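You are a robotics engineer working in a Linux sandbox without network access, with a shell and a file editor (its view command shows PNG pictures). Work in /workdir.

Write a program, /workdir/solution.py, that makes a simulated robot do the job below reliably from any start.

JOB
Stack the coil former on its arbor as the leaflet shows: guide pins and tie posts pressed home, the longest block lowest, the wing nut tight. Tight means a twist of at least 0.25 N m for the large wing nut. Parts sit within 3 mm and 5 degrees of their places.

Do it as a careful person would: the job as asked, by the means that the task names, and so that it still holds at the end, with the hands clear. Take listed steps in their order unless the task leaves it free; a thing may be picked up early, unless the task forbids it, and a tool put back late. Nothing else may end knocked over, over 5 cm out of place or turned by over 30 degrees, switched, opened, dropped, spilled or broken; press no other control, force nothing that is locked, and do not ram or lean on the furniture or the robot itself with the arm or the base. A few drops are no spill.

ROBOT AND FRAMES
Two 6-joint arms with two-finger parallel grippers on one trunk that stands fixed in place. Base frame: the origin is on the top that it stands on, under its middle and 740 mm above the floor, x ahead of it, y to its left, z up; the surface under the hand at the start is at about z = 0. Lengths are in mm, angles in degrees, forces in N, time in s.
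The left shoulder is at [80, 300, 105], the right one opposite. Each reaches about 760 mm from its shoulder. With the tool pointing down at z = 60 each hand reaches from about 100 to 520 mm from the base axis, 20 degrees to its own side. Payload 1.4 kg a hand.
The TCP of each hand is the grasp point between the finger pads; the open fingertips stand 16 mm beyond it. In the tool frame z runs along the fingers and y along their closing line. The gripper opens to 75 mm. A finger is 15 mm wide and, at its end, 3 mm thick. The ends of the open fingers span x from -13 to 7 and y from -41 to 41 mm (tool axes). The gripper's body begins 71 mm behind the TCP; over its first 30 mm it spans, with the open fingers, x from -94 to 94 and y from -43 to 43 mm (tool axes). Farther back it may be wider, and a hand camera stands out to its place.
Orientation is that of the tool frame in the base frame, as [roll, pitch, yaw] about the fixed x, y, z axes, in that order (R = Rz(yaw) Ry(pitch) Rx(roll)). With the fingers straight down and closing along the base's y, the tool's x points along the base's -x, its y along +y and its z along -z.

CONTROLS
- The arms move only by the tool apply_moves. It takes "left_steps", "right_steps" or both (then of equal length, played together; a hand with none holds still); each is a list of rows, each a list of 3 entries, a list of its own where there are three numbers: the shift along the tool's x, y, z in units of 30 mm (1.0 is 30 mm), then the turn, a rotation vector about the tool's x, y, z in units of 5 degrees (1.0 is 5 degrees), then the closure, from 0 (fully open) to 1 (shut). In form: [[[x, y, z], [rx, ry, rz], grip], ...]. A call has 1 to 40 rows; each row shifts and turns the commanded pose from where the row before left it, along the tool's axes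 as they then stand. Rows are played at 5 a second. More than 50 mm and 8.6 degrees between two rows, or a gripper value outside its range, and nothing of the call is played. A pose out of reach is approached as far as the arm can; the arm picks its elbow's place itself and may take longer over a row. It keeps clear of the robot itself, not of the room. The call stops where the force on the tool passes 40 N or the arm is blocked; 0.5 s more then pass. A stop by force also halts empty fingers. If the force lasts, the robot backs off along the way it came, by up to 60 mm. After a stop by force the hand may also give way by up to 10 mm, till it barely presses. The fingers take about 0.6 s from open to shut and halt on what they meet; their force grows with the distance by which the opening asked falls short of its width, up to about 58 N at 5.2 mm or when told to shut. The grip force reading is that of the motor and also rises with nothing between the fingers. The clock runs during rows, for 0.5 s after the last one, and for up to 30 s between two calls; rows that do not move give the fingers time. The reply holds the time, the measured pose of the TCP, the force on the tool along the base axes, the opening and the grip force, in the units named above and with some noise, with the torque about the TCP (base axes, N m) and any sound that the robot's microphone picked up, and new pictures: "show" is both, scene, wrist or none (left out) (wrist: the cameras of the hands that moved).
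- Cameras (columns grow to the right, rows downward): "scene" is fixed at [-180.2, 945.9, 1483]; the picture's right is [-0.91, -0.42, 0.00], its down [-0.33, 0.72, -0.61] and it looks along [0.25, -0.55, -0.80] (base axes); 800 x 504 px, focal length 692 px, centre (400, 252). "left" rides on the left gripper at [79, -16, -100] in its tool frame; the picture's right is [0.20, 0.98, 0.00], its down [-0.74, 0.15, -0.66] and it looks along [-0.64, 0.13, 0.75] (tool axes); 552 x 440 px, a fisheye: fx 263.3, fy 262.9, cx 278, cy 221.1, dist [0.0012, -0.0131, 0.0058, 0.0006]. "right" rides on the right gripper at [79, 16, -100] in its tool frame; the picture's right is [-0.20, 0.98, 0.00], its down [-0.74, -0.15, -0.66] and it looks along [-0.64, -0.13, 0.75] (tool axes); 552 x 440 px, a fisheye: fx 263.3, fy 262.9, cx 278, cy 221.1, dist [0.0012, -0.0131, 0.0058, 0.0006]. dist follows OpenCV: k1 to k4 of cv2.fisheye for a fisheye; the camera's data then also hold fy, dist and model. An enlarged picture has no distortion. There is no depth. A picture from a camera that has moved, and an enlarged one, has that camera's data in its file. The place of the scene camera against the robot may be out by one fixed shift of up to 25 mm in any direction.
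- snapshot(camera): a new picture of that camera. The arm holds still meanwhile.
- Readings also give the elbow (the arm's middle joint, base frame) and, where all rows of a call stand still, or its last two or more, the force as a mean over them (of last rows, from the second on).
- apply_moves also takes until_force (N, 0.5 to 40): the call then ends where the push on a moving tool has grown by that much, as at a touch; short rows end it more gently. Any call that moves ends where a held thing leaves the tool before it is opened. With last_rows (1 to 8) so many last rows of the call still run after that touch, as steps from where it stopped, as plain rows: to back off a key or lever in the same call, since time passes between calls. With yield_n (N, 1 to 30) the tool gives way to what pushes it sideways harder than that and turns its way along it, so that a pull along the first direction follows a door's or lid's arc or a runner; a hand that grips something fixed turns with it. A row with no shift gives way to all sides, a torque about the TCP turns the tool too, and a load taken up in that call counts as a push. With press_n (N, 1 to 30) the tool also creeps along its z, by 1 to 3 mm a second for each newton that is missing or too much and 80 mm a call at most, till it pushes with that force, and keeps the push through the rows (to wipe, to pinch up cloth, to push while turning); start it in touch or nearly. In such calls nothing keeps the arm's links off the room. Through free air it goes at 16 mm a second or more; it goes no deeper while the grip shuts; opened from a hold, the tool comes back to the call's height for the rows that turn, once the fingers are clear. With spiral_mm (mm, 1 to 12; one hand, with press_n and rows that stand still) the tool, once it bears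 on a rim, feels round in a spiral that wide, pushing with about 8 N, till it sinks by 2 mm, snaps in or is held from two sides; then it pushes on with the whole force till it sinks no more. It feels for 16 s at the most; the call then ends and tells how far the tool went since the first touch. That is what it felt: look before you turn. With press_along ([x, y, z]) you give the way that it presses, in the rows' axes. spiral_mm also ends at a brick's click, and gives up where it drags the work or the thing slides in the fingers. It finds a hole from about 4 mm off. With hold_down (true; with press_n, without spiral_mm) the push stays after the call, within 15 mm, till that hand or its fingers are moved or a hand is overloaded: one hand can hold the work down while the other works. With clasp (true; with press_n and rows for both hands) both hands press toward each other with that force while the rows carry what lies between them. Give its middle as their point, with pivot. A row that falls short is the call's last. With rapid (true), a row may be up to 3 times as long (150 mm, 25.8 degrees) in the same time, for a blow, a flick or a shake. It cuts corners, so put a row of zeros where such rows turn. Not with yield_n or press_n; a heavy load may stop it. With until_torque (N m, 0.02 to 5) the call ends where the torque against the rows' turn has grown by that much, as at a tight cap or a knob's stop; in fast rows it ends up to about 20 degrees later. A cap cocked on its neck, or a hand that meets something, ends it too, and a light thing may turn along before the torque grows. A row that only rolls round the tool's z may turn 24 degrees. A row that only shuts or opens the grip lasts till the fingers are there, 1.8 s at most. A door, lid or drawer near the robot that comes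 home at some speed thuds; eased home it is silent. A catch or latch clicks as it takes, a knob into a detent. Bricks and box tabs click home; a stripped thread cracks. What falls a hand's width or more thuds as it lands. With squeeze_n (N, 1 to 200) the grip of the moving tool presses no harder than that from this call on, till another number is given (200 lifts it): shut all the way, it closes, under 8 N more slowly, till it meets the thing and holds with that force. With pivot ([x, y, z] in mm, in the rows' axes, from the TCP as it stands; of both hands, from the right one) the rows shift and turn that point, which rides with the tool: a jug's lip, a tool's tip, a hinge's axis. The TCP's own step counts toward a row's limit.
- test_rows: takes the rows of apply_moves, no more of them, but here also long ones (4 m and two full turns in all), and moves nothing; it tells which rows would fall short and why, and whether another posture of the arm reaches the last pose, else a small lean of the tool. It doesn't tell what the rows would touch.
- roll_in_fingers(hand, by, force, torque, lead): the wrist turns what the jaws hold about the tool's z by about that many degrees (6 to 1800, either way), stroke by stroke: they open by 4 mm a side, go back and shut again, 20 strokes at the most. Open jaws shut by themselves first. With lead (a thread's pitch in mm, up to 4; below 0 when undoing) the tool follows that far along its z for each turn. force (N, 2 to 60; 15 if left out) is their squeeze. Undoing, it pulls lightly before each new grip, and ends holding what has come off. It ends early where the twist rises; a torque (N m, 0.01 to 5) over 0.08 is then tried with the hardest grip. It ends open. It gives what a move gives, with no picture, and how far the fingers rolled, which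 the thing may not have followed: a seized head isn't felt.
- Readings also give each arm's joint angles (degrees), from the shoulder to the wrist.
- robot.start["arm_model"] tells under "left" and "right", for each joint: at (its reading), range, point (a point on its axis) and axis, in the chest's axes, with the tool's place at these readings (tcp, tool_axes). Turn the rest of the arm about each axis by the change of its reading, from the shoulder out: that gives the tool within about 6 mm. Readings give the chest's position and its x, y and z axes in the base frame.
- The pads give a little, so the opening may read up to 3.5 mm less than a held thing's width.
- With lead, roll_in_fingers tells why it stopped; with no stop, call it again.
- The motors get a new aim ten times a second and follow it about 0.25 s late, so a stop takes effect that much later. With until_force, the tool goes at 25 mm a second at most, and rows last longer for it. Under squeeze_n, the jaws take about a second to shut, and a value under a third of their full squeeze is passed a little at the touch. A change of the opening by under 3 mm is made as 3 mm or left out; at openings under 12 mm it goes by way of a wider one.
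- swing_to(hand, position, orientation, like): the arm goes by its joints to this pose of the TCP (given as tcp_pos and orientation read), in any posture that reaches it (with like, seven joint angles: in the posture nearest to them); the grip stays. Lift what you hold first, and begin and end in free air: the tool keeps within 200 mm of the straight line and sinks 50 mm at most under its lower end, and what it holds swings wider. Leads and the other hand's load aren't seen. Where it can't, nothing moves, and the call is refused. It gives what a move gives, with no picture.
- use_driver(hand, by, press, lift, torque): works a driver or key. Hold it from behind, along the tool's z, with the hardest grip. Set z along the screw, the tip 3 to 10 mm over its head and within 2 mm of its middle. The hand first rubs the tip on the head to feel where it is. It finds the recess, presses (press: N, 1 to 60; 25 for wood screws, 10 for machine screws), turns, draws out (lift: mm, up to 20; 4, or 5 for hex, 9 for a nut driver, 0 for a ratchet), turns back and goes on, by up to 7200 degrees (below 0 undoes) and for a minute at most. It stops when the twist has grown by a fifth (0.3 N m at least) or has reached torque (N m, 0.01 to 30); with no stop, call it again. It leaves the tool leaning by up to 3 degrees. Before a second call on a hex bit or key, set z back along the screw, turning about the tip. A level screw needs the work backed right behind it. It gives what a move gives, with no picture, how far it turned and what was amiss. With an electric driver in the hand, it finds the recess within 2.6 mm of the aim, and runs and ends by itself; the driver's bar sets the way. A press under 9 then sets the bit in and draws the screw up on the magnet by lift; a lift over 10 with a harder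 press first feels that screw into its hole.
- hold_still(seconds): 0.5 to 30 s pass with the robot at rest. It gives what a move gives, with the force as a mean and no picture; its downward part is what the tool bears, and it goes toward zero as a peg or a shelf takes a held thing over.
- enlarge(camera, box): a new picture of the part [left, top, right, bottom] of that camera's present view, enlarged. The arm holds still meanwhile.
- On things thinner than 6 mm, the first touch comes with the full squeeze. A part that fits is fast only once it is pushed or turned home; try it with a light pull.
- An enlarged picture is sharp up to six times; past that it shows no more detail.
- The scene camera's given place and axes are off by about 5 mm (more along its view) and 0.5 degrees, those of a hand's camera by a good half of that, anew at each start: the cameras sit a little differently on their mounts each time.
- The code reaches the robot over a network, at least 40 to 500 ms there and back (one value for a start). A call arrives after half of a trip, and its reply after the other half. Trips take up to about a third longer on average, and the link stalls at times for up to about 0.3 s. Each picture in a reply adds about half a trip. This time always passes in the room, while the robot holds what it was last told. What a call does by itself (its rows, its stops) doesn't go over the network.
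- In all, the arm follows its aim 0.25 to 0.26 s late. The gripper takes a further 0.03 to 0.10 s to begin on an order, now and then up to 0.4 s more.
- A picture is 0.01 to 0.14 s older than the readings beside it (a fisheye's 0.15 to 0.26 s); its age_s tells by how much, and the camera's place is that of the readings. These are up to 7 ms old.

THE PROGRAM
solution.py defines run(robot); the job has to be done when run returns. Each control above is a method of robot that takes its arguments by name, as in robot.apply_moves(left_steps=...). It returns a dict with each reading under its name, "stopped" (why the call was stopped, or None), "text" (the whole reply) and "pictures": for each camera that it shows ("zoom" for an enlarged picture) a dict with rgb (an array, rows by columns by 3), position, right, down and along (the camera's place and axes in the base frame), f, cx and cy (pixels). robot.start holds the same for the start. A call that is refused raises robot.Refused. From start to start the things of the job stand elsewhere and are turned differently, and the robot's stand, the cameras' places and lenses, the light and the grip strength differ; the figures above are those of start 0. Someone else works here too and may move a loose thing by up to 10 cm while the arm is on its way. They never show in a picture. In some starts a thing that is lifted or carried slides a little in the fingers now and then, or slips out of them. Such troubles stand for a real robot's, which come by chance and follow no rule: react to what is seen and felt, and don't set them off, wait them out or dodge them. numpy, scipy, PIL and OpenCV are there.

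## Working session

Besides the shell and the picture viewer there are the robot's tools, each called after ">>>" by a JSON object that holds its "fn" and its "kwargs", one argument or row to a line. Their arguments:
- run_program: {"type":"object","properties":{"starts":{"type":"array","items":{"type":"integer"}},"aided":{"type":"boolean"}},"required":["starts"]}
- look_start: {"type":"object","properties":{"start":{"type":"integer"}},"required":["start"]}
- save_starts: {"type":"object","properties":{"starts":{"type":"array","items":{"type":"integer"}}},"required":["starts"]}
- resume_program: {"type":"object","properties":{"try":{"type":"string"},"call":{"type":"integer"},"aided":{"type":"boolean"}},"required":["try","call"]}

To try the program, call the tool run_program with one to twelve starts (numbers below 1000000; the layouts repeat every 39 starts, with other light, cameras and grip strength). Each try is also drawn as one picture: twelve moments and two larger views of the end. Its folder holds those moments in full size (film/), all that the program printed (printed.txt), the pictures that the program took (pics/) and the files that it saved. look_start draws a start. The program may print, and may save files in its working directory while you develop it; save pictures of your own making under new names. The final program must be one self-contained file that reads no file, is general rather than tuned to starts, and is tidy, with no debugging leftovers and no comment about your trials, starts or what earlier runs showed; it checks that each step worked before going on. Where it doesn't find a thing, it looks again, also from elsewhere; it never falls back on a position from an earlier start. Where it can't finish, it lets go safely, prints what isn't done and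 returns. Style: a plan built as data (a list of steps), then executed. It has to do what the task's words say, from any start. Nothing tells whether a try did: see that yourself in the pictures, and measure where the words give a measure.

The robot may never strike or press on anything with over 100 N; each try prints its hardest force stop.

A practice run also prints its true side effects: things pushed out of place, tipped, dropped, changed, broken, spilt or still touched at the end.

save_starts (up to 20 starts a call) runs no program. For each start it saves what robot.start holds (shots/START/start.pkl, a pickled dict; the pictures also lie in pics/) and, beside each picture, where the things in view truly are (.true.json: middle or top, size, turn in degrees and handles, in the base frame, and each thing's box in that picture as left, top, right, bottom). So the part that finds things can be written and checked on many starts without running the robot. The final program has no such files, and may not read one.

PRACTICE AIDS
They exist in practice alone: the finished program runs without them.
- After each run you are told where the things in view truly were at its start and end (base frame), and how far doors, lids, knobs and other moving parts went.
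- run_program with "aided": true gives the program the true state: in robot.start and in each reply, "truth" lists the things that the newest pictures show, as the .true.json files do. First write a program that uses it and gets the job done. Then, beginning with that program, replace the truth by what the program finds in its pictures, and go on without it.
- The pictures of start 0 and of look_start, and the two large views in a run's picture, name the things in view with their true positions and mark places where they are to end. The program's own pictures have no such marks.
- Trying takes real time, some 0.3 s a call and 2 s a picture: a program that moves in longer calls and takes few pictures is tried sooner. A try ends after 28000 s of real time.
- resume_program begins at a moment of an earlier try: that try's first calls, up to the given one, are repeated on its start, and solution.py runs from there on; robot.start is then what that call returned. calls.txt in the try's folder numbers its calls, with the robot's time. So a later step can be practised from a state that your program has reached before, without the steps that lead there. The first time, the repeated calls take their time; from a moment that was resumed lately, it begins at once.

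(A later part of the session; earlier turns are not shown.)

```bash
cd /workdir; ls src; cat dev/build.sh; wc -l src/*.py; cat src/40_hand.py
```

```text
10_geometry.py
20_shapes.py
30_kinematics.py
40_hand.py
50_vision.py
55_things.py
60_space.py
65_search.py
70_world.py
75_grasps.py
80_handling.py
85_steps.py
90_plan.py
#!/bin/bash
# build.sh [extra dev files...]  -> solution.py with the harness ; build.sh final -> clean
cd /workdir
if [ "$1" = final ]; then cat src/[0-9]*.py > solution.py; else cat src/[0-9]*.py "$@" dev/harness.py > solution.py; fi
python3 -m py_compile solution.py && wc -l solution.py
   103 src/10_geometry.py
   117 src/20_shapes.py
   127 src/30_kinematics.py
   194 src/40_hand.py
   259 src/50_vision.py
   142 src/55_things.py
   151 src/60_space.py
   106 src/65_search.py
   275 src/70_world.py
   193 src/75_grasps.py
   289 src/80_handling.py
   361 src/85_steps.py
    58 src/90_plan.py
  2375 total
# ------------------------------------------------------------------------------------------------------- hands

BRISK, TRAVEL, CARRY, SLOW, GENTLE = 80.0, 36.0, 26.0, 10.0, 6.5        # mm a row
WEIGHT = 0.6                                                            # of a part, roughly


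def camera_pose(picture):
    pose = shift(*picture["position"])
    axes = np.column_stack([picture["right"], picture["down"], picture["along"]])
    pose[:3, :3] = Rotation.from_matrix(axes).as_matrix()
    return pose


def strides(poses):
    """The size of each step between poses, in mm; a degree counts as five."""
    steps = untwist(inverse(poses[:-1]) @ poses[1:])
    return np.maximum(norm(steps[:, :3]), 5 * norm(steps[:, 3:]))


class Hand:
    """One arm, steered joint by joint so that friction and softness can be allowed for."""

    def __init__(self, robot, name):
        self.robot, self.name, self.side = robot, name, 1 if name == "left" else -1
        self.partner = None
        self.aim = None
        self.anchored = False                           # whether the aim is known to be the robot's commanded pose
        self.barred = []                                # postures on the way to which the arm was stopped
        self.snapped = False                            # whether its load has been heard to snap home
        self.take(robot.start)
        self.first_picture = robot.start["pictures"][name]
        self.model = ArmModel(self.side, inverse(self.reading) @ camera_pose(self.first_picture))
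        self.extra_trail = np.zeros((2, 6))             # what this arm has been seen to trail by beyond the rule
        self.closure = 0.0
        self.grip_is_due = False                        # whether the closure has yet to be sent
        grey = self.first_picture["rgb"][350:430, 210:310].mean((0, 1))                 # the gripper's own body
        self.balance = np.float32(grey.mean() / grey)
        self.held = None                                # the thing in the fingers
        self.hold = None                                # its pose in the tool frame

    def take(self, reply):
        self.reading = shift(*reply[self.name + "_tcp_pos"])
        self.reading[:3, :3] = Rotation.from_euler("xyz", reply[self.name + "_orientation"], degrees=True).as_matrix()
        self.opening = reply[self.name + "_grip_width"]
        self.force = np.array(reply.get(self.name + "_mean force", reply[self.name + "_ft_force"]))
        self.torque = np.array(reply[self.name + "_torque"])
        for sound in re.findall("snap|pop", reply.get("heard") or ""):
            self.snapped = sound == "snap"
        joints = backward(self.reading, self.side)
        if np.isnan(joints).any():
            joints = np.delete(reply[self.name + "_joint angles"], 2)
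        if self.aim is None:
            self.aim = joints
        self.joints = joints - BACKLASH * np.clip((self.aim - joints) / (0.5 * FRICTION), -1, 1)

    @property
    def pose(self):
        return self.model.tool(self.joints)

    @property
    def load(self):
        """The pose of the thing in the fingers."""
        return self.pose @ self.hold

    @property
    def has_dropped(self):
        return self.held is not None and self.opening < self.held.kind.width - 4.5

    @property
    def shape(self):
        return gripper(round(self.opening), self.side)

    def anchor(self):
        """Tell the arm to stay where it is; rows count from the commanded pose, and after this that is known."""
        pose = self.reading
        self.aim = backward(pose, self.side)
        angles = Rotation.from_matrix(pose[:3, :3]).as_euler("xyz", degrees=True)
        self.anchored = False
        with contextlib.suppress(self.robot.Refused):
            self.take(self.robot.swing_to(hand=self.name, position=where(pose).tolist(), orientation=angles.tolist()))
            self.anchored = True

    def call(self, control, **arguments):
        try:
            return getattr(self.robot, control)(**arguments)
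        except self.robot.Refused as refusal:
            raise Setback(f"{control} was refused: {refusal}") from refusal

    def play(self, aims, rest=2, **options):
        """Send these joint aims as rows, after the grip if that is due, and then some rows of rest."""
        aims = np.vstack([self.aim, *aims])
        parts = np.ceil(strides(forward(aims, self.side)) / (123 if options.get("rapid") else 41)).clip(1).astype(int)
        aims = [a + (b - a) * (n + 1) / count for a, b, count in zip(aims, aims[1:], parts) for n in range(count)]
        aims = [self.aim] * self.grip_is_due + aims + aims[-1:] * rest
        for first in range(0, len(aims), 40):
            poses = forward([self.aim] + aims[first:first + 40], self.side)
            steps = untwist(inverse(poses[:-1]) @ poses[1:])
            rows = [[(step[:3] / 30).tolist(), (step[3:] / 5).tolist(), self.closure] for step in steps]
            reply = self.call("apply_moves", **{self.name + "_steps": rows}, show="none", **options)
            self.aim, self.grip_is_due = aims[first + len(rows) - 1], False
            self.take(reply)
            short = re.search(r"out of reach\D*(\d+)", reply["text"])
            if reply["stopped"] or short:
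                self.anchor()
                self.partner.anchor()                   # a stop resets the commanded pose of both arms
            if short:
                self.barred.append(aims[-1])
                if first + int(short[1]) > 2:
                    self.play(aims[first + int(short[1]) - 3::-1][:4], rest=0)          # back the way it came
            if reply["stopped"] or short:
                raise Setback(f"the {self.name} arm was stopped: {reply['stopped'] or 'out of reach'}")

    def follow(self, path, pace=TRAVEL, free=True, strain=0.0, **options):
        """Go through these joint angles, easing in and out.

        Each joint is aimed past its place by what it trails, and by the strain where the tool is to push meanwhile.
        """
        path = np.vstack([self.joints, *path])
        path = np.vstack([np.linspace(a, b, 6)[:-1] for a, b in zip(path, path[1:])] + [path[-1]])
        length = np.concatenate([[0], np.cumsum(strides(forward(path, self.side)))]) + 1e-6 * np.arange(len(path))
        count = math.ceil(length[-1] / pace) + 2
        speed = np.minimum(np.minimum(np.arange(count) + 1, count - np.arange(count)), 3)
        marks = np.cumsum(speed) / speed.sum() * length[-1]
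        places = np.column_stack([np.interp(marks, length, column) for column in path.T])
        aims, aim, reached, way = [], self.aim, self.joints, np.zeros(6)
        for place in places:
            moves = abs(place - reached) > np.where(way * (place - reached) > 0, 0, 0.1)
            way = np.where(moves, np.sign(place - reached), way)
            aim = np.where(moves, place + np.where(way > 0, *self.trail(place)), aim)
            reached = np.where(moves, place, reached)
            aims.append(aim + strain)
        self.play(aims, **options)
        if free:
            self.learn_trail(way * (abs(places[-1] - places[max(-4, -count)]) > 0.5))

    def trail(self, joints):
        lift = (0, 0, WEIGHT if self.held else 0)
        return (trailing(joints, self.side) + self.extra_trail
                + deflection(joints, self.side, lift, where(forward(joints, self.side))))

    def learn_trail(self, way):
        misses = self.aim - self.joints - self.trail(self.joints)
        if abs(misses).min(0).max() > 3:
            self.barred.append(self.aim)
            self.anchor()
            raise Setback(f"the {self.name} arm did not get where it was sent")
        self.extra_trail += 0.15 * (way == [[1], [-1]]) * misses.clip(-0.4, 0.4)

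    def relax(self):
        """Take the aims back toward the joints, till the arm would not spring anywhere if it came free."""
        for _ in range(4):
            upper, lower = self.trail(self.joints)
            strain = self.aim - self.joints
            if np.maximum(strain - upper, lower - strain).max() < 0.7:
                return
            self.ease_to(self.joints + strain.clip(0.6 * lower, 0.6 * upper))

    def ease_to(self, aim):
        self.play(np.linspace(self.aim, aim, 2 + int(abs(aim - self.aim).max() / 2.5))[1:], rest=1)

    def line(self, *poses, pace=SLOW, **options):
        """Go straight from one pose of the tool to the next."""
        poses = np.array([self.pose, *poses])
        path = self.model.joints(np.vstack([between(a, b, np.linspace(0, 1, 2 + int(length / 15))[1:])
                                            for a, b, length in zip(poses, poses[1:], strides(poses))]))
        if leeway(path).min() < -3:
            raise Setback(f"the {self.name} arm cannot reach so far")
        self.follow(path.clip(LOWEST, HIGHEST), pace, **options)

    def push(self, pose, force, point):
        """Aim at a pose of the tool, and so far past it that it pushes there with this force at a point."""
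        if strides(np.array([self.pose, pose]))[0] > 50:
            raise Setback(f"the {self.name} hand is not where it should push")
        aim = self.model.joints(pose) + deflection(self.joints, self.side, force, point)
        self.ease_to(aim.clip(LOWEST + 1, HIGHEST - 1))

    def prepare_grip(self, opening):
        """Have the fingers go to this opening as the next move begins."""
        closure = float(np.clip(1 - opening / OPEN, 0, 1))
        if closure != self.closure:
            if opening:
                self.relax()
            self.closure, self.opening, self.grip_is_due = closure, max(self.opening, opening), True

    def grip(self, opening):
        self.prepare_grip(opening)
        self.play([self.aim], rest=1)

    def picture(self, zoom=None):
        if zoom is None:
            return self.call("snapshot", camera=self.name)["pictures"][self.name]
        return self.call("enlarge", camera=self.name, box=zoom)["pictures"]["zoom"]
```

```bash
cd /workdir; cat src/60_space.py; cat tmp/exp3.py
```

```text
# ---------------------------------------------------------------------------------------------- room to move in

MARGIN = 16.0                           # kept from everything while travelling
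REST = np.array([0, -35, 105, 75, 90, 0.0])             # joint angles of an arm that is drawn in
MAST = where(shift(-15, 0, np.arange(30, 800, 40)))
STANDS = box((60,), (-300, 300), (20, 60))
FEET = box((30, 90), np.outer((1, -1), np.arange(205, 400, 38)).ravel(), (0,))


class Space:
    """What one hand has to keep clear of, with the other arm as it stands or at each of the given joint angles."""

    def __init__(self, world, hand, without=(), others=None, floor=None):
        self.hand, self.bench = hand, world.bench
        self.floor = world.floor if floor is None else floor
        other = hand.partner
        others = np.atleast_2d(other.joints if others is None else others)
        riding = [(other.shape, np.eye(4))] + ([(other.held.kind.shape, other.hold)] if other.held else [])
        points = surface(world.bodies(without)
                         + [(shape, tool @ hold, 0) for tool in other.model.tool(others) for shape, hold in riding])
        self.points = points[points[:, Z] > (floor or 0) + 4]
        self.tall = points[points[:, Z] > 28][::3]
        self.balls = np.vstack([*arm_balls(others, other.side), MAST])
        self.other_as_read = np.vstack([carry(tool, gripper(OPEN, other.side).cloud[::6])
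                                        for tool in forward(others, other.side)])

    def clearance(self, joints, opening, load=None):
        """The smallest gap round the arm at these joint angles; a load is (shape, pose in the tool frame)."""
        hand = self.hand
        tool = hand.model.tool(joints)
        shape = gripper(round(opening), hand.side)
        corners = carry(tool, shape.corners)
        arm = arm_balls(joints, hand.side)
        body, arm = np.vstack([self.balls, STANDS, arm[:8]]), arm[4:]
        heights = corners[:, Z] - self.floor
        gaps = [np.where(shape.corners[:, Z] > 0, 8 + 3 * heights, heights - 2).min(),     # fingertips may graze
                arm[:, Z].min() - ARM_RADIUS - self.floor, self.bench[1, X] - corners[:, X].max(),
                min(corners[:, Y].min(), arm[:, Y].min() - ARM_RADIUS) - self.bench[0, Y],
                cdist(arm, self.tall).min(initial=999) - ARM_RADIUS, cdist(arm, self.balls).min() - 2 * ARM_RADIUS - 10]
        for piece, pose in [(shape, tool)] + ([(load[0], tool @ load[1])] if load else []):
            back = inverse(pose)
            near = self.points[norm(self.points - carry(pose, piece.middle)) < piece.radius + 30]
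            gaps += [piece.distance(carry(back, near)).min(initial=99), piece.distance(carry(back, body)).min() - 45]
        if load:
            gaps.append(carry(tool @ load[1], load[0].corners)[:, Z].min())
        return min(*gaps, self.allowance(joints, shape, body))

    def allowance(self, joints, shape, body):
        """The gap to where the robot, going by its readings, may itself stop a gripper of this shape.

        It often allows less, so the gap falls off slowly below 8 mm.
        """
        back = inverse(forward(joints, self.hand.side))
        gap = min(shape.distance(carry(back, np.vstack([body, FEET]))).min() - 55,
                  gripper(OPEN, self.hand.side).distance(carry(back, self.other_as_read)).min() - 32)
        return min([8 + max(gap, gap / 3)] + [3 * abs(joints - posture).max() - 12 for posture in self.hand.barred])

    def route(self, goal):
        """Joint angles to go through on the way to the goal: the shortest free way over lifted and random postures."""
        hand = self.hand
        random = np.random.default_rng(0)
        ends = np.array([hand.joints, goal])
        tools = hand.model.tool(ends)
        lifts = [ends + [0, shoulder, elbow, 0, 0, 0]
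                 for shoulder, elbow in ((-5, 0), (-8, -5), (-20, 5), (-20, -15), (-35, 5))]
        lifts += [hand.model.joints(moved) for by in (30, 70) for moved in (shift(z=by) @ tools, tools @ shift(z=-by))]
        for margin, count in ((MARGIN, 60), (0.7 * MARGIN, 150), (0.4 * MARGIN, 300)):
            scattered = (hand.joints + random.uniform(-0.2, 1.2, (count, 6)).clip(0, 1) * (goal - hand.joints)
                         + random.normal([0, -18, -5, 0, 0, 0], [15, 12, 15, 15, 10, 15], (count, 6)))
            nodes = np.vstack([*lifts, REST, scattered])
            way = self.shortest_way(np.vstack([ends, nodes[leeway(nodes) > 3]]), margin, random)
            if way is not None:
                return way
        raise Setback(f"the {hand.name} arm finds no free way")

    def shortest_way(self, nodes, margin, random):
        """From the first of these postures to the second; near those two, the gap may be as small as it is there."""
        hand = self.hand
        load = hand.held and (hand.held.kind.shape, hand.hold)
        ends = [(where(forward(end, hand.side)), self.clearance(end, hand.opening, load)) for end in nodes[:2]]

        def is_free(joints):
            tip = where(forward(joints, hand.side))
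            need = min([margin] + [gap - 1 + margin / 80 * norm(tip - place) for place, gap in ends])
            return self.clearance(joints, hand.opening, load) >= need

        def is_open(a, b):
            count = math.ceil(strides(forward(np.linspace(a, b, 5), hand.side)).sum() / margin)
            return all(is_free(a + (b - a) * part) for part in random.permutation(np.linspace(0, 1, count + 1)))

        lengths, checked = cdist(nodes, nodes) + 10, set()
        while True:
            distance, after = dijkstra(lengths, indices=1, return_predecessors=True)
            if np.isinf(distance[0]):
                return None
            way = [0]
            while way[-1] != 1:
                way.append(after[way[-1]])
            for a, b in zip(way, way[1:]):
                if (a, b) not in checked and not is_open(nodes[a], nodes[b]):
                    blocked = slice(None) if b > 1 and not is_free(nodes[b]) else a
                    lengths[blocked, b] = lengths[b, blocked] = np.inf
                    break
                checked.add((a, b))
            else:
                return nodes[way[1:]]

    def vantage(self, target, distances, cost, blockers=()):
        """Joint angles from which the camera has the target in view, if possible past the blockers.

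        cost(joints, sight) rates the candidates; sight is the direction from the camera to the target.
        """
        hand = self.hand
        heading, lean, roll, aside, distance = grid(np.arange(0, 360, 15), np.arange(-30, 91, 10), (-25, 0, 25),
                                                    (-15, 0, 15), distances)
        tools, lens = tool_pose(heading, lean, roll), hand.model.lens()
        sight = (tools @ lens @ turn(Y, aside) @ turn(X, 22))[:, :3, Z]
        eyes = target - distance[:, None] * sight
        tools = shift(*(eyes - where(tools @ lens)).T) @ tools
        joints = hand.model.joints(tools)
        lowest = (tools[:, Z, :3] @ gripper(OPEN, hand.side).corners.T).min(1) + tools[:, Z, 3]
        possible = np.flatnonzero((leeway(joints) > 5) & (lowest > self.floor + MARGIN))
        costs = (cost(joints, sight) + abs(aside) / 5)[possible]
        for shape, pose, grow in blockers:
            back = inverse(pose)
            costs += 100 * shape.hides(carry(back, target), carry(back, eyes[possible]), grow)
        for n in possible[np.argsort(costs)][:2500]:
            if self.clearance(joints[n], OPEN) > MARGIN + 4:
                return joints[n]
        raise Setback(f"the {hand.name} arm finds no place to look from")

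    def best_way(self, tools, moves, opening, bonus=0.0, to_beat=-np.inf):
        """Of these tool poses, the one with the most room after each of the moves; as (rating, index or None).

        The fingers have one opening throughout, or one for each move.
        """
        joints = self.hand.model.joints(moves[:, None] @ tools)
        room = leeway(joints).min(0)
        ratings = np.where(room > 3, np.minimum(room, 15) + bonus, -np.inf)
        best = (to_beat, None)
        for n in np.argsort(-ratings):
            if ratings[n] <= best[0]:
                break
            gap = 8.0
            for posture, width in zip(joints[:, n], np.broadcast_to(opening, len(moves))):
                gap = min(gap, self.clearance(posture, width)) if gap >= 2 else gap
            if gap >= 2 and ratings[n] + 3 * (gap - 8) > best[0]:
                best = (ratings[n] + 3 * (gap - 8), n)
        return best



WALL_LIMIT=25000
if os.path.exists('/workdir/tmp/EXPERIMENT') if (os:=__import__('os')) else 0:
  WALL_LIMIT=110
  def run(robot):
    W=Builder(robot);W.floor=0;L,R=W.hands
    def say(tag,n=1):
        for nm,a,r in REC.log[-n:]: print(tag,nm,(r if isinstance(r,str) else ' '.join(l for l in r['text'].splitlines() if not re.match('left_|right_|chest|t:',l)))[:500].replace('\n',' '))
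    def rows(poses):
        st=untwist(inverse(poses[:-1])@poses[1:]);return [[(s[:3]/30).tolist(),(s[3:]/5).tolist(),L.closure] for s in st]
    def test(tag,*poses):
        t=time.time();r=robot.test_rows(left_steps=rows(np.array([forward(L.aim,1),*poses])));print('TEST',tag,round(time.time()-t,2),list(r) if tag=='stay' else '',r['text'][:500].replace('\n',' '))
    def do(tag,f):
        n=len(REC.log)
        try: f()
        except Setback as e: print('SB',e);say(tag,len(REC.log)-n)
        print(tag,where(L.reading).round(),(L.aim-L.joints).round(1),L.anchored)
    for h in W.hands: h.anchor()
    L.closure=.4
    R.follow([REST]);L.follow([REST])
    first=[t for t in robot.start['truth'] if 'white' in t['name']][0]['centre'][1]>0
    q=np.array([81.5,-11.7,134.1,39.2,124.9,65.2] if first else [75.2,41.3,69.6,32.2,111.3,26.4]);T=forward(q,1)
    do('up',lambda:L.follow([REST+[q[0],0,0,0,0,0],q+[0,-15,0,0,0,0]]))
    def probe():
        P=forward(L.aim,1);out=[]
        for d in ((0,0,0),(2,0,0),(0,0,2),(0,0,-2),(8,0,0),(0,0,8),(0,8,0),(0,-8,0),(-8,0,0),(0,0,-8),(25,0,0),(0,0,25),(0,25,0),(0,-25,0),(-25,0,0)):
            t=robot.test_rows(left_steps=rows(np.array([P,shift(*d)@P])))['text'];m=re.search(r'row 1: (.*?); short by ([\d.]+)',t);out.append((d,(m[1][-22:],m[2]) if m else 'ok' if 'every row' in t else t[:200]))
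        print('PROBE',out)
    if first:
        do('hover',lambda:L.line(T))
        do('down',lambda:L.line(shift(0,0,-34)@T,pace=GENTLE))
        for z in range(35,50):
            do('more',lambda:L.line(shift(0,0,-z)@T,pace=GENTLE))
            if L.barred: break
    else:
        for dx in (0,-5,-10,-15):
            do('hover',lambda:L.line(shift(dx)@T))
            if L.barred: break
            do('down',lambda:L.line(shift(dx+12,-10,-20)@T,shift(dx+12,-10,-32)@T,pace=GENTLE))
            if L.barred: break
            do('lift',lambda:L.line(shift(z=40)@L.pose))
            if L.barred: break
    probe()
    for n in range(2):
        do('relax',L.relax)
        do('lift',lambda:L.line(shift(z=30)@L.pose))
    probe()
```

```bash
cd /workdir; cat src/70_world.py; cat src/30_kinematics.py
```

```text
# ------------------------------------------------------------------------------------------------------- world

TALLEST, LOWEST_FLIGHT = 120.0, 10.0    # floors for the hands while something is lost, and while nothing is
UNSEEN = Kind("unseen", Shape([box((280, 430), (-260, 260), (110, BASE_TOP + SHAFT)),     # arbor and leaflet
                               box((530, 570), (-450, 450), (110, 260))], step=20, spacing=20))


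def steepness(sight):
    return np.degrees(np.arcsin(-sight[..., Z]))


class World:
    """The two hands and all that is known about the table."""

    def __init__(self, robot):
        self.hands = left, right = Hand(robot, "left"), Hand(robot, "right")
        left.partner, right.partner = right, left
        self.arbor = Thing(ARBOR)
        self.things = [self.arbor, Thing(UNSEEN, np.eye(4))]
        self.things += [Thing(kind) for kind, count in LOOSE.items() for _ in range(count)]
        self.bench = np.array([(-60.0, -420.0), (680.0, 420.0)])
        self.floor = TALLEST            # the hands stay above this
        self.last_seen = None           # where a thing was that has been lost
        self.setbacks = 0               # in the present step; each of them leads to other grips and viewpoints
        self.calibration = Calibration(self.hands, self.arbor)

    def all(self, kind):
        return [thing for thing in self.things if thing.kind is kind]

    def lost(self, kind):
        return [thing for thing in self.all(kind) if thing.pose is None]

    def bodies(self, without=()):
        """All that stands or lies somewhere, as (shape, pose, allowance)."""
        held = [hand.held for hand in self.hands]
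        bodies = [(thing.kind.shape, thing.pose, 0.3 if thing.placed or thing is self.arbor else 2.0)
                  for thing in self.things if thing.pose is not None and thing not in (*without, *held)]
        return bodies + ([] if self.arbor.pose is None else [(SOCKET.shape, self.arbor.pose, -0.5)])

    def blockers(self, *without):
        """All that may hide something from a camera."""
        loads = [(hand.held.kind.shape, hand.load, 1.5) for hand in self.hands
                 if hand.held not in (None, *without)]
        return self.bodies(without) + loads + [(gripper(round(hand.opening)), hand.pose, 1.0) for hand in self.hands]

    def go(self, hand, joints, opening=None):
        """Take a free way to these joint angles, first setting the fingers to the opening if one is given."""
        if opening:
            hand.prepare_grip(opening)
        if abs(joints - hand.joints).max() > 2:
            hand.follow(Space(self, hand).route(joints), CARRY if hand.held else TRAVEL)
            hand.model.offset = np.zeros(3)
        elif hand.grip_is_due:
            hand.play([hand.aim])
        if not hand.anchored:
            hand.anchor()

    def rest(self, hand):
        """The joint angles in which an arm waits; it swings outward the more the arbor stands on its side."""
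        outward = 0 if self.arbor.pose is None else np.clip(15 + hand.side * self.arbor.pose[Y, 3] / 5, 0, 50)
        return REST - [outward, 0, 0, 0, 0, 0]

    def park(self, hand):
        self.go(hand, self.rest(hand))

    def room(self, hand, without=(), floor=0):
        """The space that a hand has to work in while the other waits."""
        return Space(self, hand, without, self.rest(hand.partner), floor)

    def look_at(self, hand, target, distances, cost, blockers=()):
        self.go(hand, Space(self, hand).vantage(np.asarray(target, float), distances, cost, blockers), OPEN)
        return View(hand, hand.picture())

    def closeup(self, hand, point, span):
        """An enlarged view of about so many mm round a point."""
        whole = View(hand, hand.first_picture)
        half = np.clip(span / 2 / norm(point - whole.eye) * whole.picture["f"], 46, 150)
        centre = np.clip(whole.pixels(point), half, np.array(whole.image.shape[1::-1]) - half)
        return View(hand, hand.picture(np.concatenate([centre - half, centre + half]).round().astype(int).tolist()))

    # -- getting to know the arms

    def sight_fingers(self, view):
        """Learn from the open fingers how the camera sits on its mount."""
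        shape = Shape(fingers(view.hand.opening, 2), step=2)
        guesses = [shift(*view.pose[:3, Z] * depth) @ view.tool for depth in range(-8, 9, 2)]
        found = best_of(fit(shape, view.tool, view.pose, ArmModel.SPREAD[9:15], [view], None, guess=guess)
                        for guess in align(shape, guesses, 6, [view], None)[:3])
        if found.support > 0.3:
            self.calibration.add(view, found, of_arbor=False)

    def sight_arbor(self, view, start, doubt, blockers=()):
        """Fit the arbor in the camera's frame; the camera's place and aim are in doubt by so many degrees."""
        tilts = np.linspace(-doubt, doubt, 5 if doubt > 2 else 3 if doubt > 0.5 else 1) * (doubt > 0.5)
        guesses = [start @ turn(X, a) @ turn(Y, b) @ turn(Z, c) for a in tilts for b in tilts for c in tilts[::2]]
        spread = doubt * np.array([4, 4, 4, 1, 1, 1])
        return best_of(fit(ARBOR.shape, start, view.pose, spread, [view], blockers, guess=guess)
                       for guess in align(ARBOR.shape, guesses, 2 + 7 * doubt, [view], blockers)[:6])

    def find_arbor(self, hand):
        for y in (0, 130, -130, 260, -260, 60, -60):
            view = self.look_at(hand, (360, y, 80), (330, 370, 410, 450),
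                                lambda joints, sight: abs(steepness(sight) - 48) + 0.1 * norm(joints - REST))
            for rough in search(ARBOR, view, [], self.bench, 5, spread=(20, 20, 15, 4, 4, 6)):
                if rough.support > 0.4:
                    level = shift(*where(rough.pose)[:2], BASE_TOP) @ turn(Z, yaw_of(rough.pose) % 180)
                    found = self.sight_arbor(view, level, 5)
                    if found.support > 0.72 and found.seen > 0.6:
                        self.arbor.pose = level
                        self.calibration.add(view, found)
                        self.calibration.solve(4)
                        return view
        raise Setback("the arbor was not found")

    def calibrate(self, hand, views):
        """Look at the arbor from postures as unlike as can be, and correct the arm's model by what is seen."""
        def cost(joints, sight):
            unlike = cdist(joints * weights, np.array([REST] + [view.joints for view in views]) * weights).min(1)
            return np.maximum(abs(steepness(sight) - 42) - 17, 0) * 5 - unlike

        weights = np.array([1, 1, 0.8, 0.6, 0.8, 0.4])
        for _ in range(12):
            self.bench = BENCH + where(self.arbor.pose)[:2]
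            with contextlib.suppress(Setback):
                self.go(hand, Space(self, hand).vantage(carry(self.arbor.pose, (0, 0, 45)), (230, 280, 330), cost))
            views.append(View(hand, hand.picture()))
            known = sum(of_arbor for _, of_arbor, *_ in self.calibration.sightings[hand])
            found = self.sight_arbor(views[-1], self.arbor.pose, (6, 4, 3, 2, 1.5, 1)[min(known, 5)])
            if found.support > 0.7:
                self.calibration.add(views[-1], found)
                self.sight_fingers(views[-1])
                self.calibration.solve(3)
                if known >= 6:
                    return views
        raise Setback(f"the {hand.name} camera does not make out the arbor")

    def get_ready(self):
        """Calibrate both arms, and find the leaflet, which leans back behind the arbor, and the parts."""
        left, right = self.hands
        for hand in self.hands:
            hand.anchor()
            self.sight_fingers(View(hand, hand.first_picture))
        self.park(right)
        views = self.calibrate(left, [self.find_arbor(left)])
        self.park(left)
        views += self.calibrate(right, [])
        self.things.remove(self.all(UNSEEN)[0])
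        for view in views:
            view.pose = view.hand.model.camera(view.joints)
        starts = [shift(*where(self.arbor.pose)[:2]) @ shift(x, y) @ turn(Y, 30)
                  for x in (170, 190, 210) for y in range(-100, 101, 25)]
        fits = [fit(LEAFLET.shape, start, shift(*where(start)), (20, 20, 1, 0.3, 1, 5), views, self.bodies(),
                    (12, 10, 7, 4, 2)) for start in starts]
        self.things.append(Thing(LEAFLET, best_of(fits).pose))
        self.find_lost()

    # -- finding the loose things

    def locate(self, kind, pose, view, blockers, enough=0.55):
        """The fit for a thing that should be at this pose, or failing that near it, if the view bears that out."""
        middle, fits, fallen = shift(*carry(pose, kind.shape.middle)), [], self.last_seen is not None
        spreads = [LYING, LEANING] if fallen else [LYING]
        for reach, turns, rises in ((6, (-5, 0, 5), 0), (20, range(-24, 25, 6), (-6, 0, 6))):
            guesses = list(about(middle, *grid(turns, rises)) @ pose)
            if kind is NUT:
                guesses += guesses_at(kind, (*where(middle)[:2], bottom(kind, pose)), fallen=fallen)
            fits.append(best_fit(kind, view, guesses, reach, spreads, blockers, 6 if kind is NUT else 3))
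            if fits[0].support > 0.7:
                break
        found = best_of(fits)
        if found.support > enough and found.seen > 0.5 and looks_like(kind, view, found.pose, blockers) > 0.2:
            return found
        return None

    def locate_pin(self, pose, view, blockers, reach=3):
        """Likewise for a pin that stands in its block, where it may lean a little."""
        neck = pose @ shift(z=20)
        guesses = [neck @ turn(X, a) @ turn(Y, b) @ shift(z=-20) for a in (-2.5, 0, 2.5) for b in (-2.5, 0, 2.5)]
        spread = (reach / 2, reach / 2, reach / 3, 2.5, 2.5, 0.01)
        found = best_of(fit(PIN.shape, pose, neck, spread, [view], blockers, guess=guess)
                        for guess in align(PIN.shape, guesses, reach, [view], blockers)[:4])
        return found if found.support > 0.55 else None

    def spot(self, kind, view):
        """Give lost things of this kind a place where the view, and a closer one, show them."""
        fallen = self.last_seen is not None
        on_tray = kind is PLATE and not fallen
        candidates = search(kind, view, self.blockers(), self.bench, len(self.lost(kind)) + 2, RIB_TOP * on_tray)
        if fallen:
            further = search_fallen(kind, view, self.blockers(), self.bench, self.last_seen)
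            candidates = itertools.chain(candidates, further)
        for found in candidates:
            blockers = self.blockers()
            middle = carry(found.pose, kind.shape.middle)
            gap = min(shape.distance(carry(inverse(pose), [middle]))[0] for shape, pose, _ in blockers)
            if (found.support < 0.4 or found.seen < 0.6 or gap < (0.5 if fallen else 3)
                    or looks_like(kind, view, found.pose, blockers) < 0.2):
                continue
            if kind.shape.radius < 30 or found.support < 0.8 or kind in LOOKALIKES or fallen:
                close = self.closeup(view.hand, middle, 200)
                found = self.locate(kind, found.pose, close, blockers)
                if found and kind in LOOKALIKES:
                    yaw = yaw_of(found.pose)
                    rivals = [best_fit(rival, close, guesses_at(rival, middle[:2], yaw), 14, [LYING], blockers)
                              for rival in LOOKALIKES if rival is not kind]
                    if found.support < max([0.65] + [rival.support for rival in rivals]):
                        continue
            if found:
                self.lost(kind)[0].pose = found.pose
                if on_tray:
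                    self.things.append(Thing(RIBS, found.pose))
                if not self.lost(kind):
                    return

    def spot_pins(self, view):
        """Give lost pins a place where they stand in their block."""
        block = self.all(PIN_BLOCK)[0].pose
        for x in (-25, 25):
            pose = block @ shift(x, 0, 5)
            taken = any(pin.pose is not None and norm(where(pin.pose) - where(pose)) < 10 for pin in self.all(PIN))
            blockers = self.blockers()
            if self.lost(PIN) and not taken and view.shows(carry(pose, [(0, 0, 40), (0, 0, 108)]), blockers).all():
                found = self.locate_pin(pose, self.closeup(view.hand, carry(pose, (0, 0, 65)), 180), blockers)
                if found:
                    self.lost(PIN)[0].pose = found.pose

    def tall_bodies(self):
        return [body for body in self.bodies() if carry(body[1], body[0].corners)[:, Z].max() > 32]

    def places_near(self, point, radius):
        """A grid of the places on the table round a point that are free and within reach."""
        cells = box(*(np.arange(low + 30, high - 20, 40) for low, high in self.bench.T), (10,))
        reach = cdist(cells, [arm_base(1), arm_base(-1)]).min(1)
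        room = np.min([shape.distance(carry(inverse(pose), cells + (0, 0, up)))
                       for shape, pose, _ in self.tall_bodies() for up in (0, 30)], 0)
        near = norm((cells - point)[:, :2]) < radius
        return cells[near & (reach > 90) & (reach < 680) & (cells[:, X] > 20) & (room > 5)]

    def survey(self, cells, near, steep):
        """Look these places over, down at this angle and outward from a point, till every loose thing is found."""
        tall, unseen = self.tall_bodies(), np.ones(len(cells), bool)
        while unseen.any() and any(self.lost(kind) for kind in LOOSE):
            crowd = (cdist(cells, cells[unseen]) < 170).sum(1)
            best = np.argmax(np.where(unseen, np.sqrt(crowd) - norm((cells - near)[:, :2]) / 90, -np.inf))
            hand = self.hands[int(cells[best, Y] < 0)]
            unseen &= norm(cells - cells[best]) > 50
            try:
                self.floor = TALLEST
                self.park(hand.partner)
                view = self.look_at(hand, cells[best], (260, 300, 340, 380, 420), lambda joints, sight: (
                    abs(steepness(sight) - steep) + 0.1 * norm(joints - hand.joints)), tall)
            except Setback:
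                continue
            finally:
                self.floor = LOWEST_FLIGHT
            for kind in LOOSE:
                if kind is PIN and not self.lost(PIN_BLOCK):
                    self.spot_pins(view)
                if self.lost(kind) and (kind is not PIN or self.last_seen is not None):
                    self.spot(kind, view)
            ring = cells[:, None] + [(40, 0, 0), (-40, 0, 0), (0, 40, 0), (0, -40, 0)]
            clear = view.shows(ring.reshape(-1, 3), []).reshape(-1, 4).all(1)
            unseen &= ~(clear & view.shows(cells, tall) & (unit(view.eye - cells)[:, Z] > 0.65))

    def find_lost(self):
        """Search round where something was last seen, farther with each setback, or else the whole table."""
        near = where(self.arbor.pose) if self.last_seen is None else self.last_seen
        for n, steep in enumerate(np.roll((62, 50, 72), -(self.setbacks // 2))):
            radius = np.inf if self.last_seen is None else 100 if n else 150 * self.setbacks
            self.survey(self.places_near(near, radius), near, steep)
            self.survey(carry(self.arbor.pose, NOOKS), near, steep)
            if len(self.lost(PIN)) == LOOSE[PIN] and n < 2:
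                self.all(PIN_BLOCK)[0].pose = self.all(POST_BLOCK)[0].pose = None


# -------------------------------------------------------------------------------------------------- kinematics

SHOULDER, UPPER_ARM, FOREARM, ELBOW_STEP, WRIST, HAND, TCP_STEP = 20.0, 264.0, 245.0, 60.0, 74.0, 165.7, 44.0
LOWEST = np.array([-148, -88, 22, -88, 12, -118.0])
HIGHEST = np.array([173, 118, 170, 88, 168, 118.0])
STIFFNESS = np.array([80, 80, 80, 10, 10, 10.0])                # N m per radian
FRICTION = np.array([0.5, 0.31, 0.83, 0.79, 0.8, 0.65])         # by so much a moving joint trails its aim
BACKLASH = np.array([0.17, 0.04, 0.03, 0.04, 0.10, 0.07])       # by so much more than its reading tells


def arm_base(side):
    return np.array([60.0, 300.0 * side, 105.0])


def links(joints, side):
    """The frames after each of the six joints, and the tool's."""
    q = np.moveaxis(np.asarray(joints, float), -1, 0)
    steps = [shift(*arm_base(side)) @ turn(Z, -side * q[0]),
             shift(SHOULDER) @ turn(Y, q[1]),
             shift(z=UPPER_ARM) @ turn(Y, q[2]),
             shift(-ELBOW_STEP, 0, FOREARM) @ turn(Y, q[3]),
             shift(z=WRIST) @ turn(X, side * (90 - q[4])),
             shift(z=HAND) @ turn(Z, -side * q[5]),
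             shift(TCP_STEP)]
    return np.stack(list(itertools.accumulate(steps, np.matmul)), -3)


def forward(joints, side):
    return links(joints, side)[..., -1, :, :]


def joint_axes(frames, side):
    axes = [(Z, -side), (Y, 1), (Y, 1), (Y, 1), (X, -side), (Z, -side)]
    return np.stack([sign * frames[..., n, :3, axis] for n, (axis, sign) in enumerate(axes)], -2)


def trailing(joints, side):
    """How far each aim lies past its joint after a move up, and after a move down; the shoulder's load adds to it."""
    shoulder, elbow, wrist = where(links(joints, side)[[1, 2, 4]])
    reach = norm((elbow + wrist - 2 * shoulder)[:2]) / 1000
    return np.outer([1, -1], FRICTION + [0, 2 * reach, 0, 0, 0, 0]) + [0, 0.04 - 0.6 * reach, -0.12, 0, 0, 0]


def deflection(joints, side, force, point):
    """How far the aims must lie past the joints for this force at a point."""
    frames = links(joints, side)
    moments = np.cross(point - where(frames[:6]), force) / 1000
    return (moments * joint_axes(frames, side)).sum(1) / STIFFNESS / RAD


def backward(pose, side):
    """The joint angles for tool poses; not a number where they lie too far."""
    along = pose[..., :3, Z]
    x, y, z = np.moveaxis(where(pose) - HAND * along - TCP_STEP * pose[..., :3, X] - arm_base(side), -1, 0)
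    swing = np.arctan2(y, x)
    ahead = along[..., X] * np.cos(swing) + along[..., Y] * np.sin(swing)
    aside = np.arcsin(np.clip(along[..., Y] * np.cos(swing) - along[..., X] * np.sin(swing), -1, 1))
    pitch = np.arctan2(ahead, along[..., Z]) % (2 * math.pi)
    out, up = np.hypot(x, y) - SHOULDER - WRIST * np.sin(pitch), z - WRIST * np.cos(pitch)
    lower = math.hypot(FOREARM, ELBOW_STEP)
    cosine = (out ** 2 + up ** 2 - UPPER_ARM ** 2 - lower ** 2) / (2 * UPPER_ARM * lower)
    bend = np.arccos(np.where(abs(cosine) <= 1, cosine, np.nan))
    shoulder = np.arctan2(out, up) - np.arctan2(lower * np.sin(bend), UPPER_ARM + lower * cosine)
    elbow = bend + math.atan2(ELBOW_STEP, FOREARM)
    wrist = (pitch - shoulder - elbow + math.pi) % (2 * math.pi) - math.pi
    rest = inverse(turn(Z, swing / RAD) @ turn(Y, pitch / RAD) @ turn(X, -aside / RAD)) @ pose
    return np.stack([-side * swing, shoulder, elbow, wrist, math.pi / 2 + side * aside,
                     -side * yaw_of(rest) * RAD], -1) / RAD


def leeway(joints):
    """How many degrees the joint that is nearest to its limit has left."""
    return np.nan_to_num(np.minimum(joints - LOWEST, HIGHEST - joints).min(-1), nan=-99)


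def arm_balls(joints, side):
    """Centres of balls of ARM_RADIUS that cover the arm from the shoulder to the wrist; eight for the upper arm."""
    frames = links(joints, side)
    shoulder, elbow, wrist, hand = (where(frames[..., n, :, :]) for n in (1, 2, 3, 4))
    bones = [shoulder, shoulder, elbow, where(frames[..., 2, :, :] @ shift(-ELBOW_STEP, 0, 50)), wrist, hand]
    return np.stack([a + (b - a) * (n + 1) / count for a, b, count in zip(bones, bones[1:], (1, 7, 2, 5, 2))
                     for n in range(count)], -2)


ARM_RADIUS = 48.0


class ArmModel:
    """Where the tool and its camera truly are at given readings.

    The errors are the joints' zero points, the shift of the arm's base, the camera's place on its mount and the
    joints' sag under the hand's weight.
    """

    SPREAD = np.array([2.5] * 6 + [9.0] * 3 + [2.0, 2.0, 3.5] + [0.3] * 3 + [0.12] * 4)

    def __init__(self, side, mount):
        self.side, self.mount = side, mount
        self.errors = np.zeros(len(self.SPREAD))
        self.offset = np.zeros(3)                       # a shift that they don't explain, seen in the present posture

    def true_joints(self, joints, errors):
        frames = links(joints, self.side)
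        levers = where(frames[..., 5:6, :, :] @ shift(z=-100)) - where(frames[..., :6, :, :])
        loads = (np.cross(levers, [0, 0, -0.01]) * joint_axes(frames, self.side)).sum(-1)
        sag = np.insert(errors[..., 15:] * [0.3, 0.3, 2, 2], [0, 4], 0, axis=-1)
        return joints + errors[..., :6] + sag * loads

    def tool(self, joints, errors=None):
        errors = self.errors if errors is None else errors
        pose = forward(self.true_joints(joints, errors), self.side)
        pose[..., :3, 3] += errors[..., 6:9] + self.offset
        return pose

    def lens(self, errors=None):
        """The camera in the tool frame."""
        return self.mount @ twist((self.errors if errors is None else errors)[..., 9:15])

    def camera(self, joints, errors=None):
        return self.tool(joints, errors) @ self.lens(errors)

    def joints(self, pose):
        wanted = backward(shift(*-self.errors[6:9] - self.offset) @ pose, self.side)
        guess = wanted - self.errors[:6]
        return guess + wanted - self.true_joints(guess, self.errors)
```

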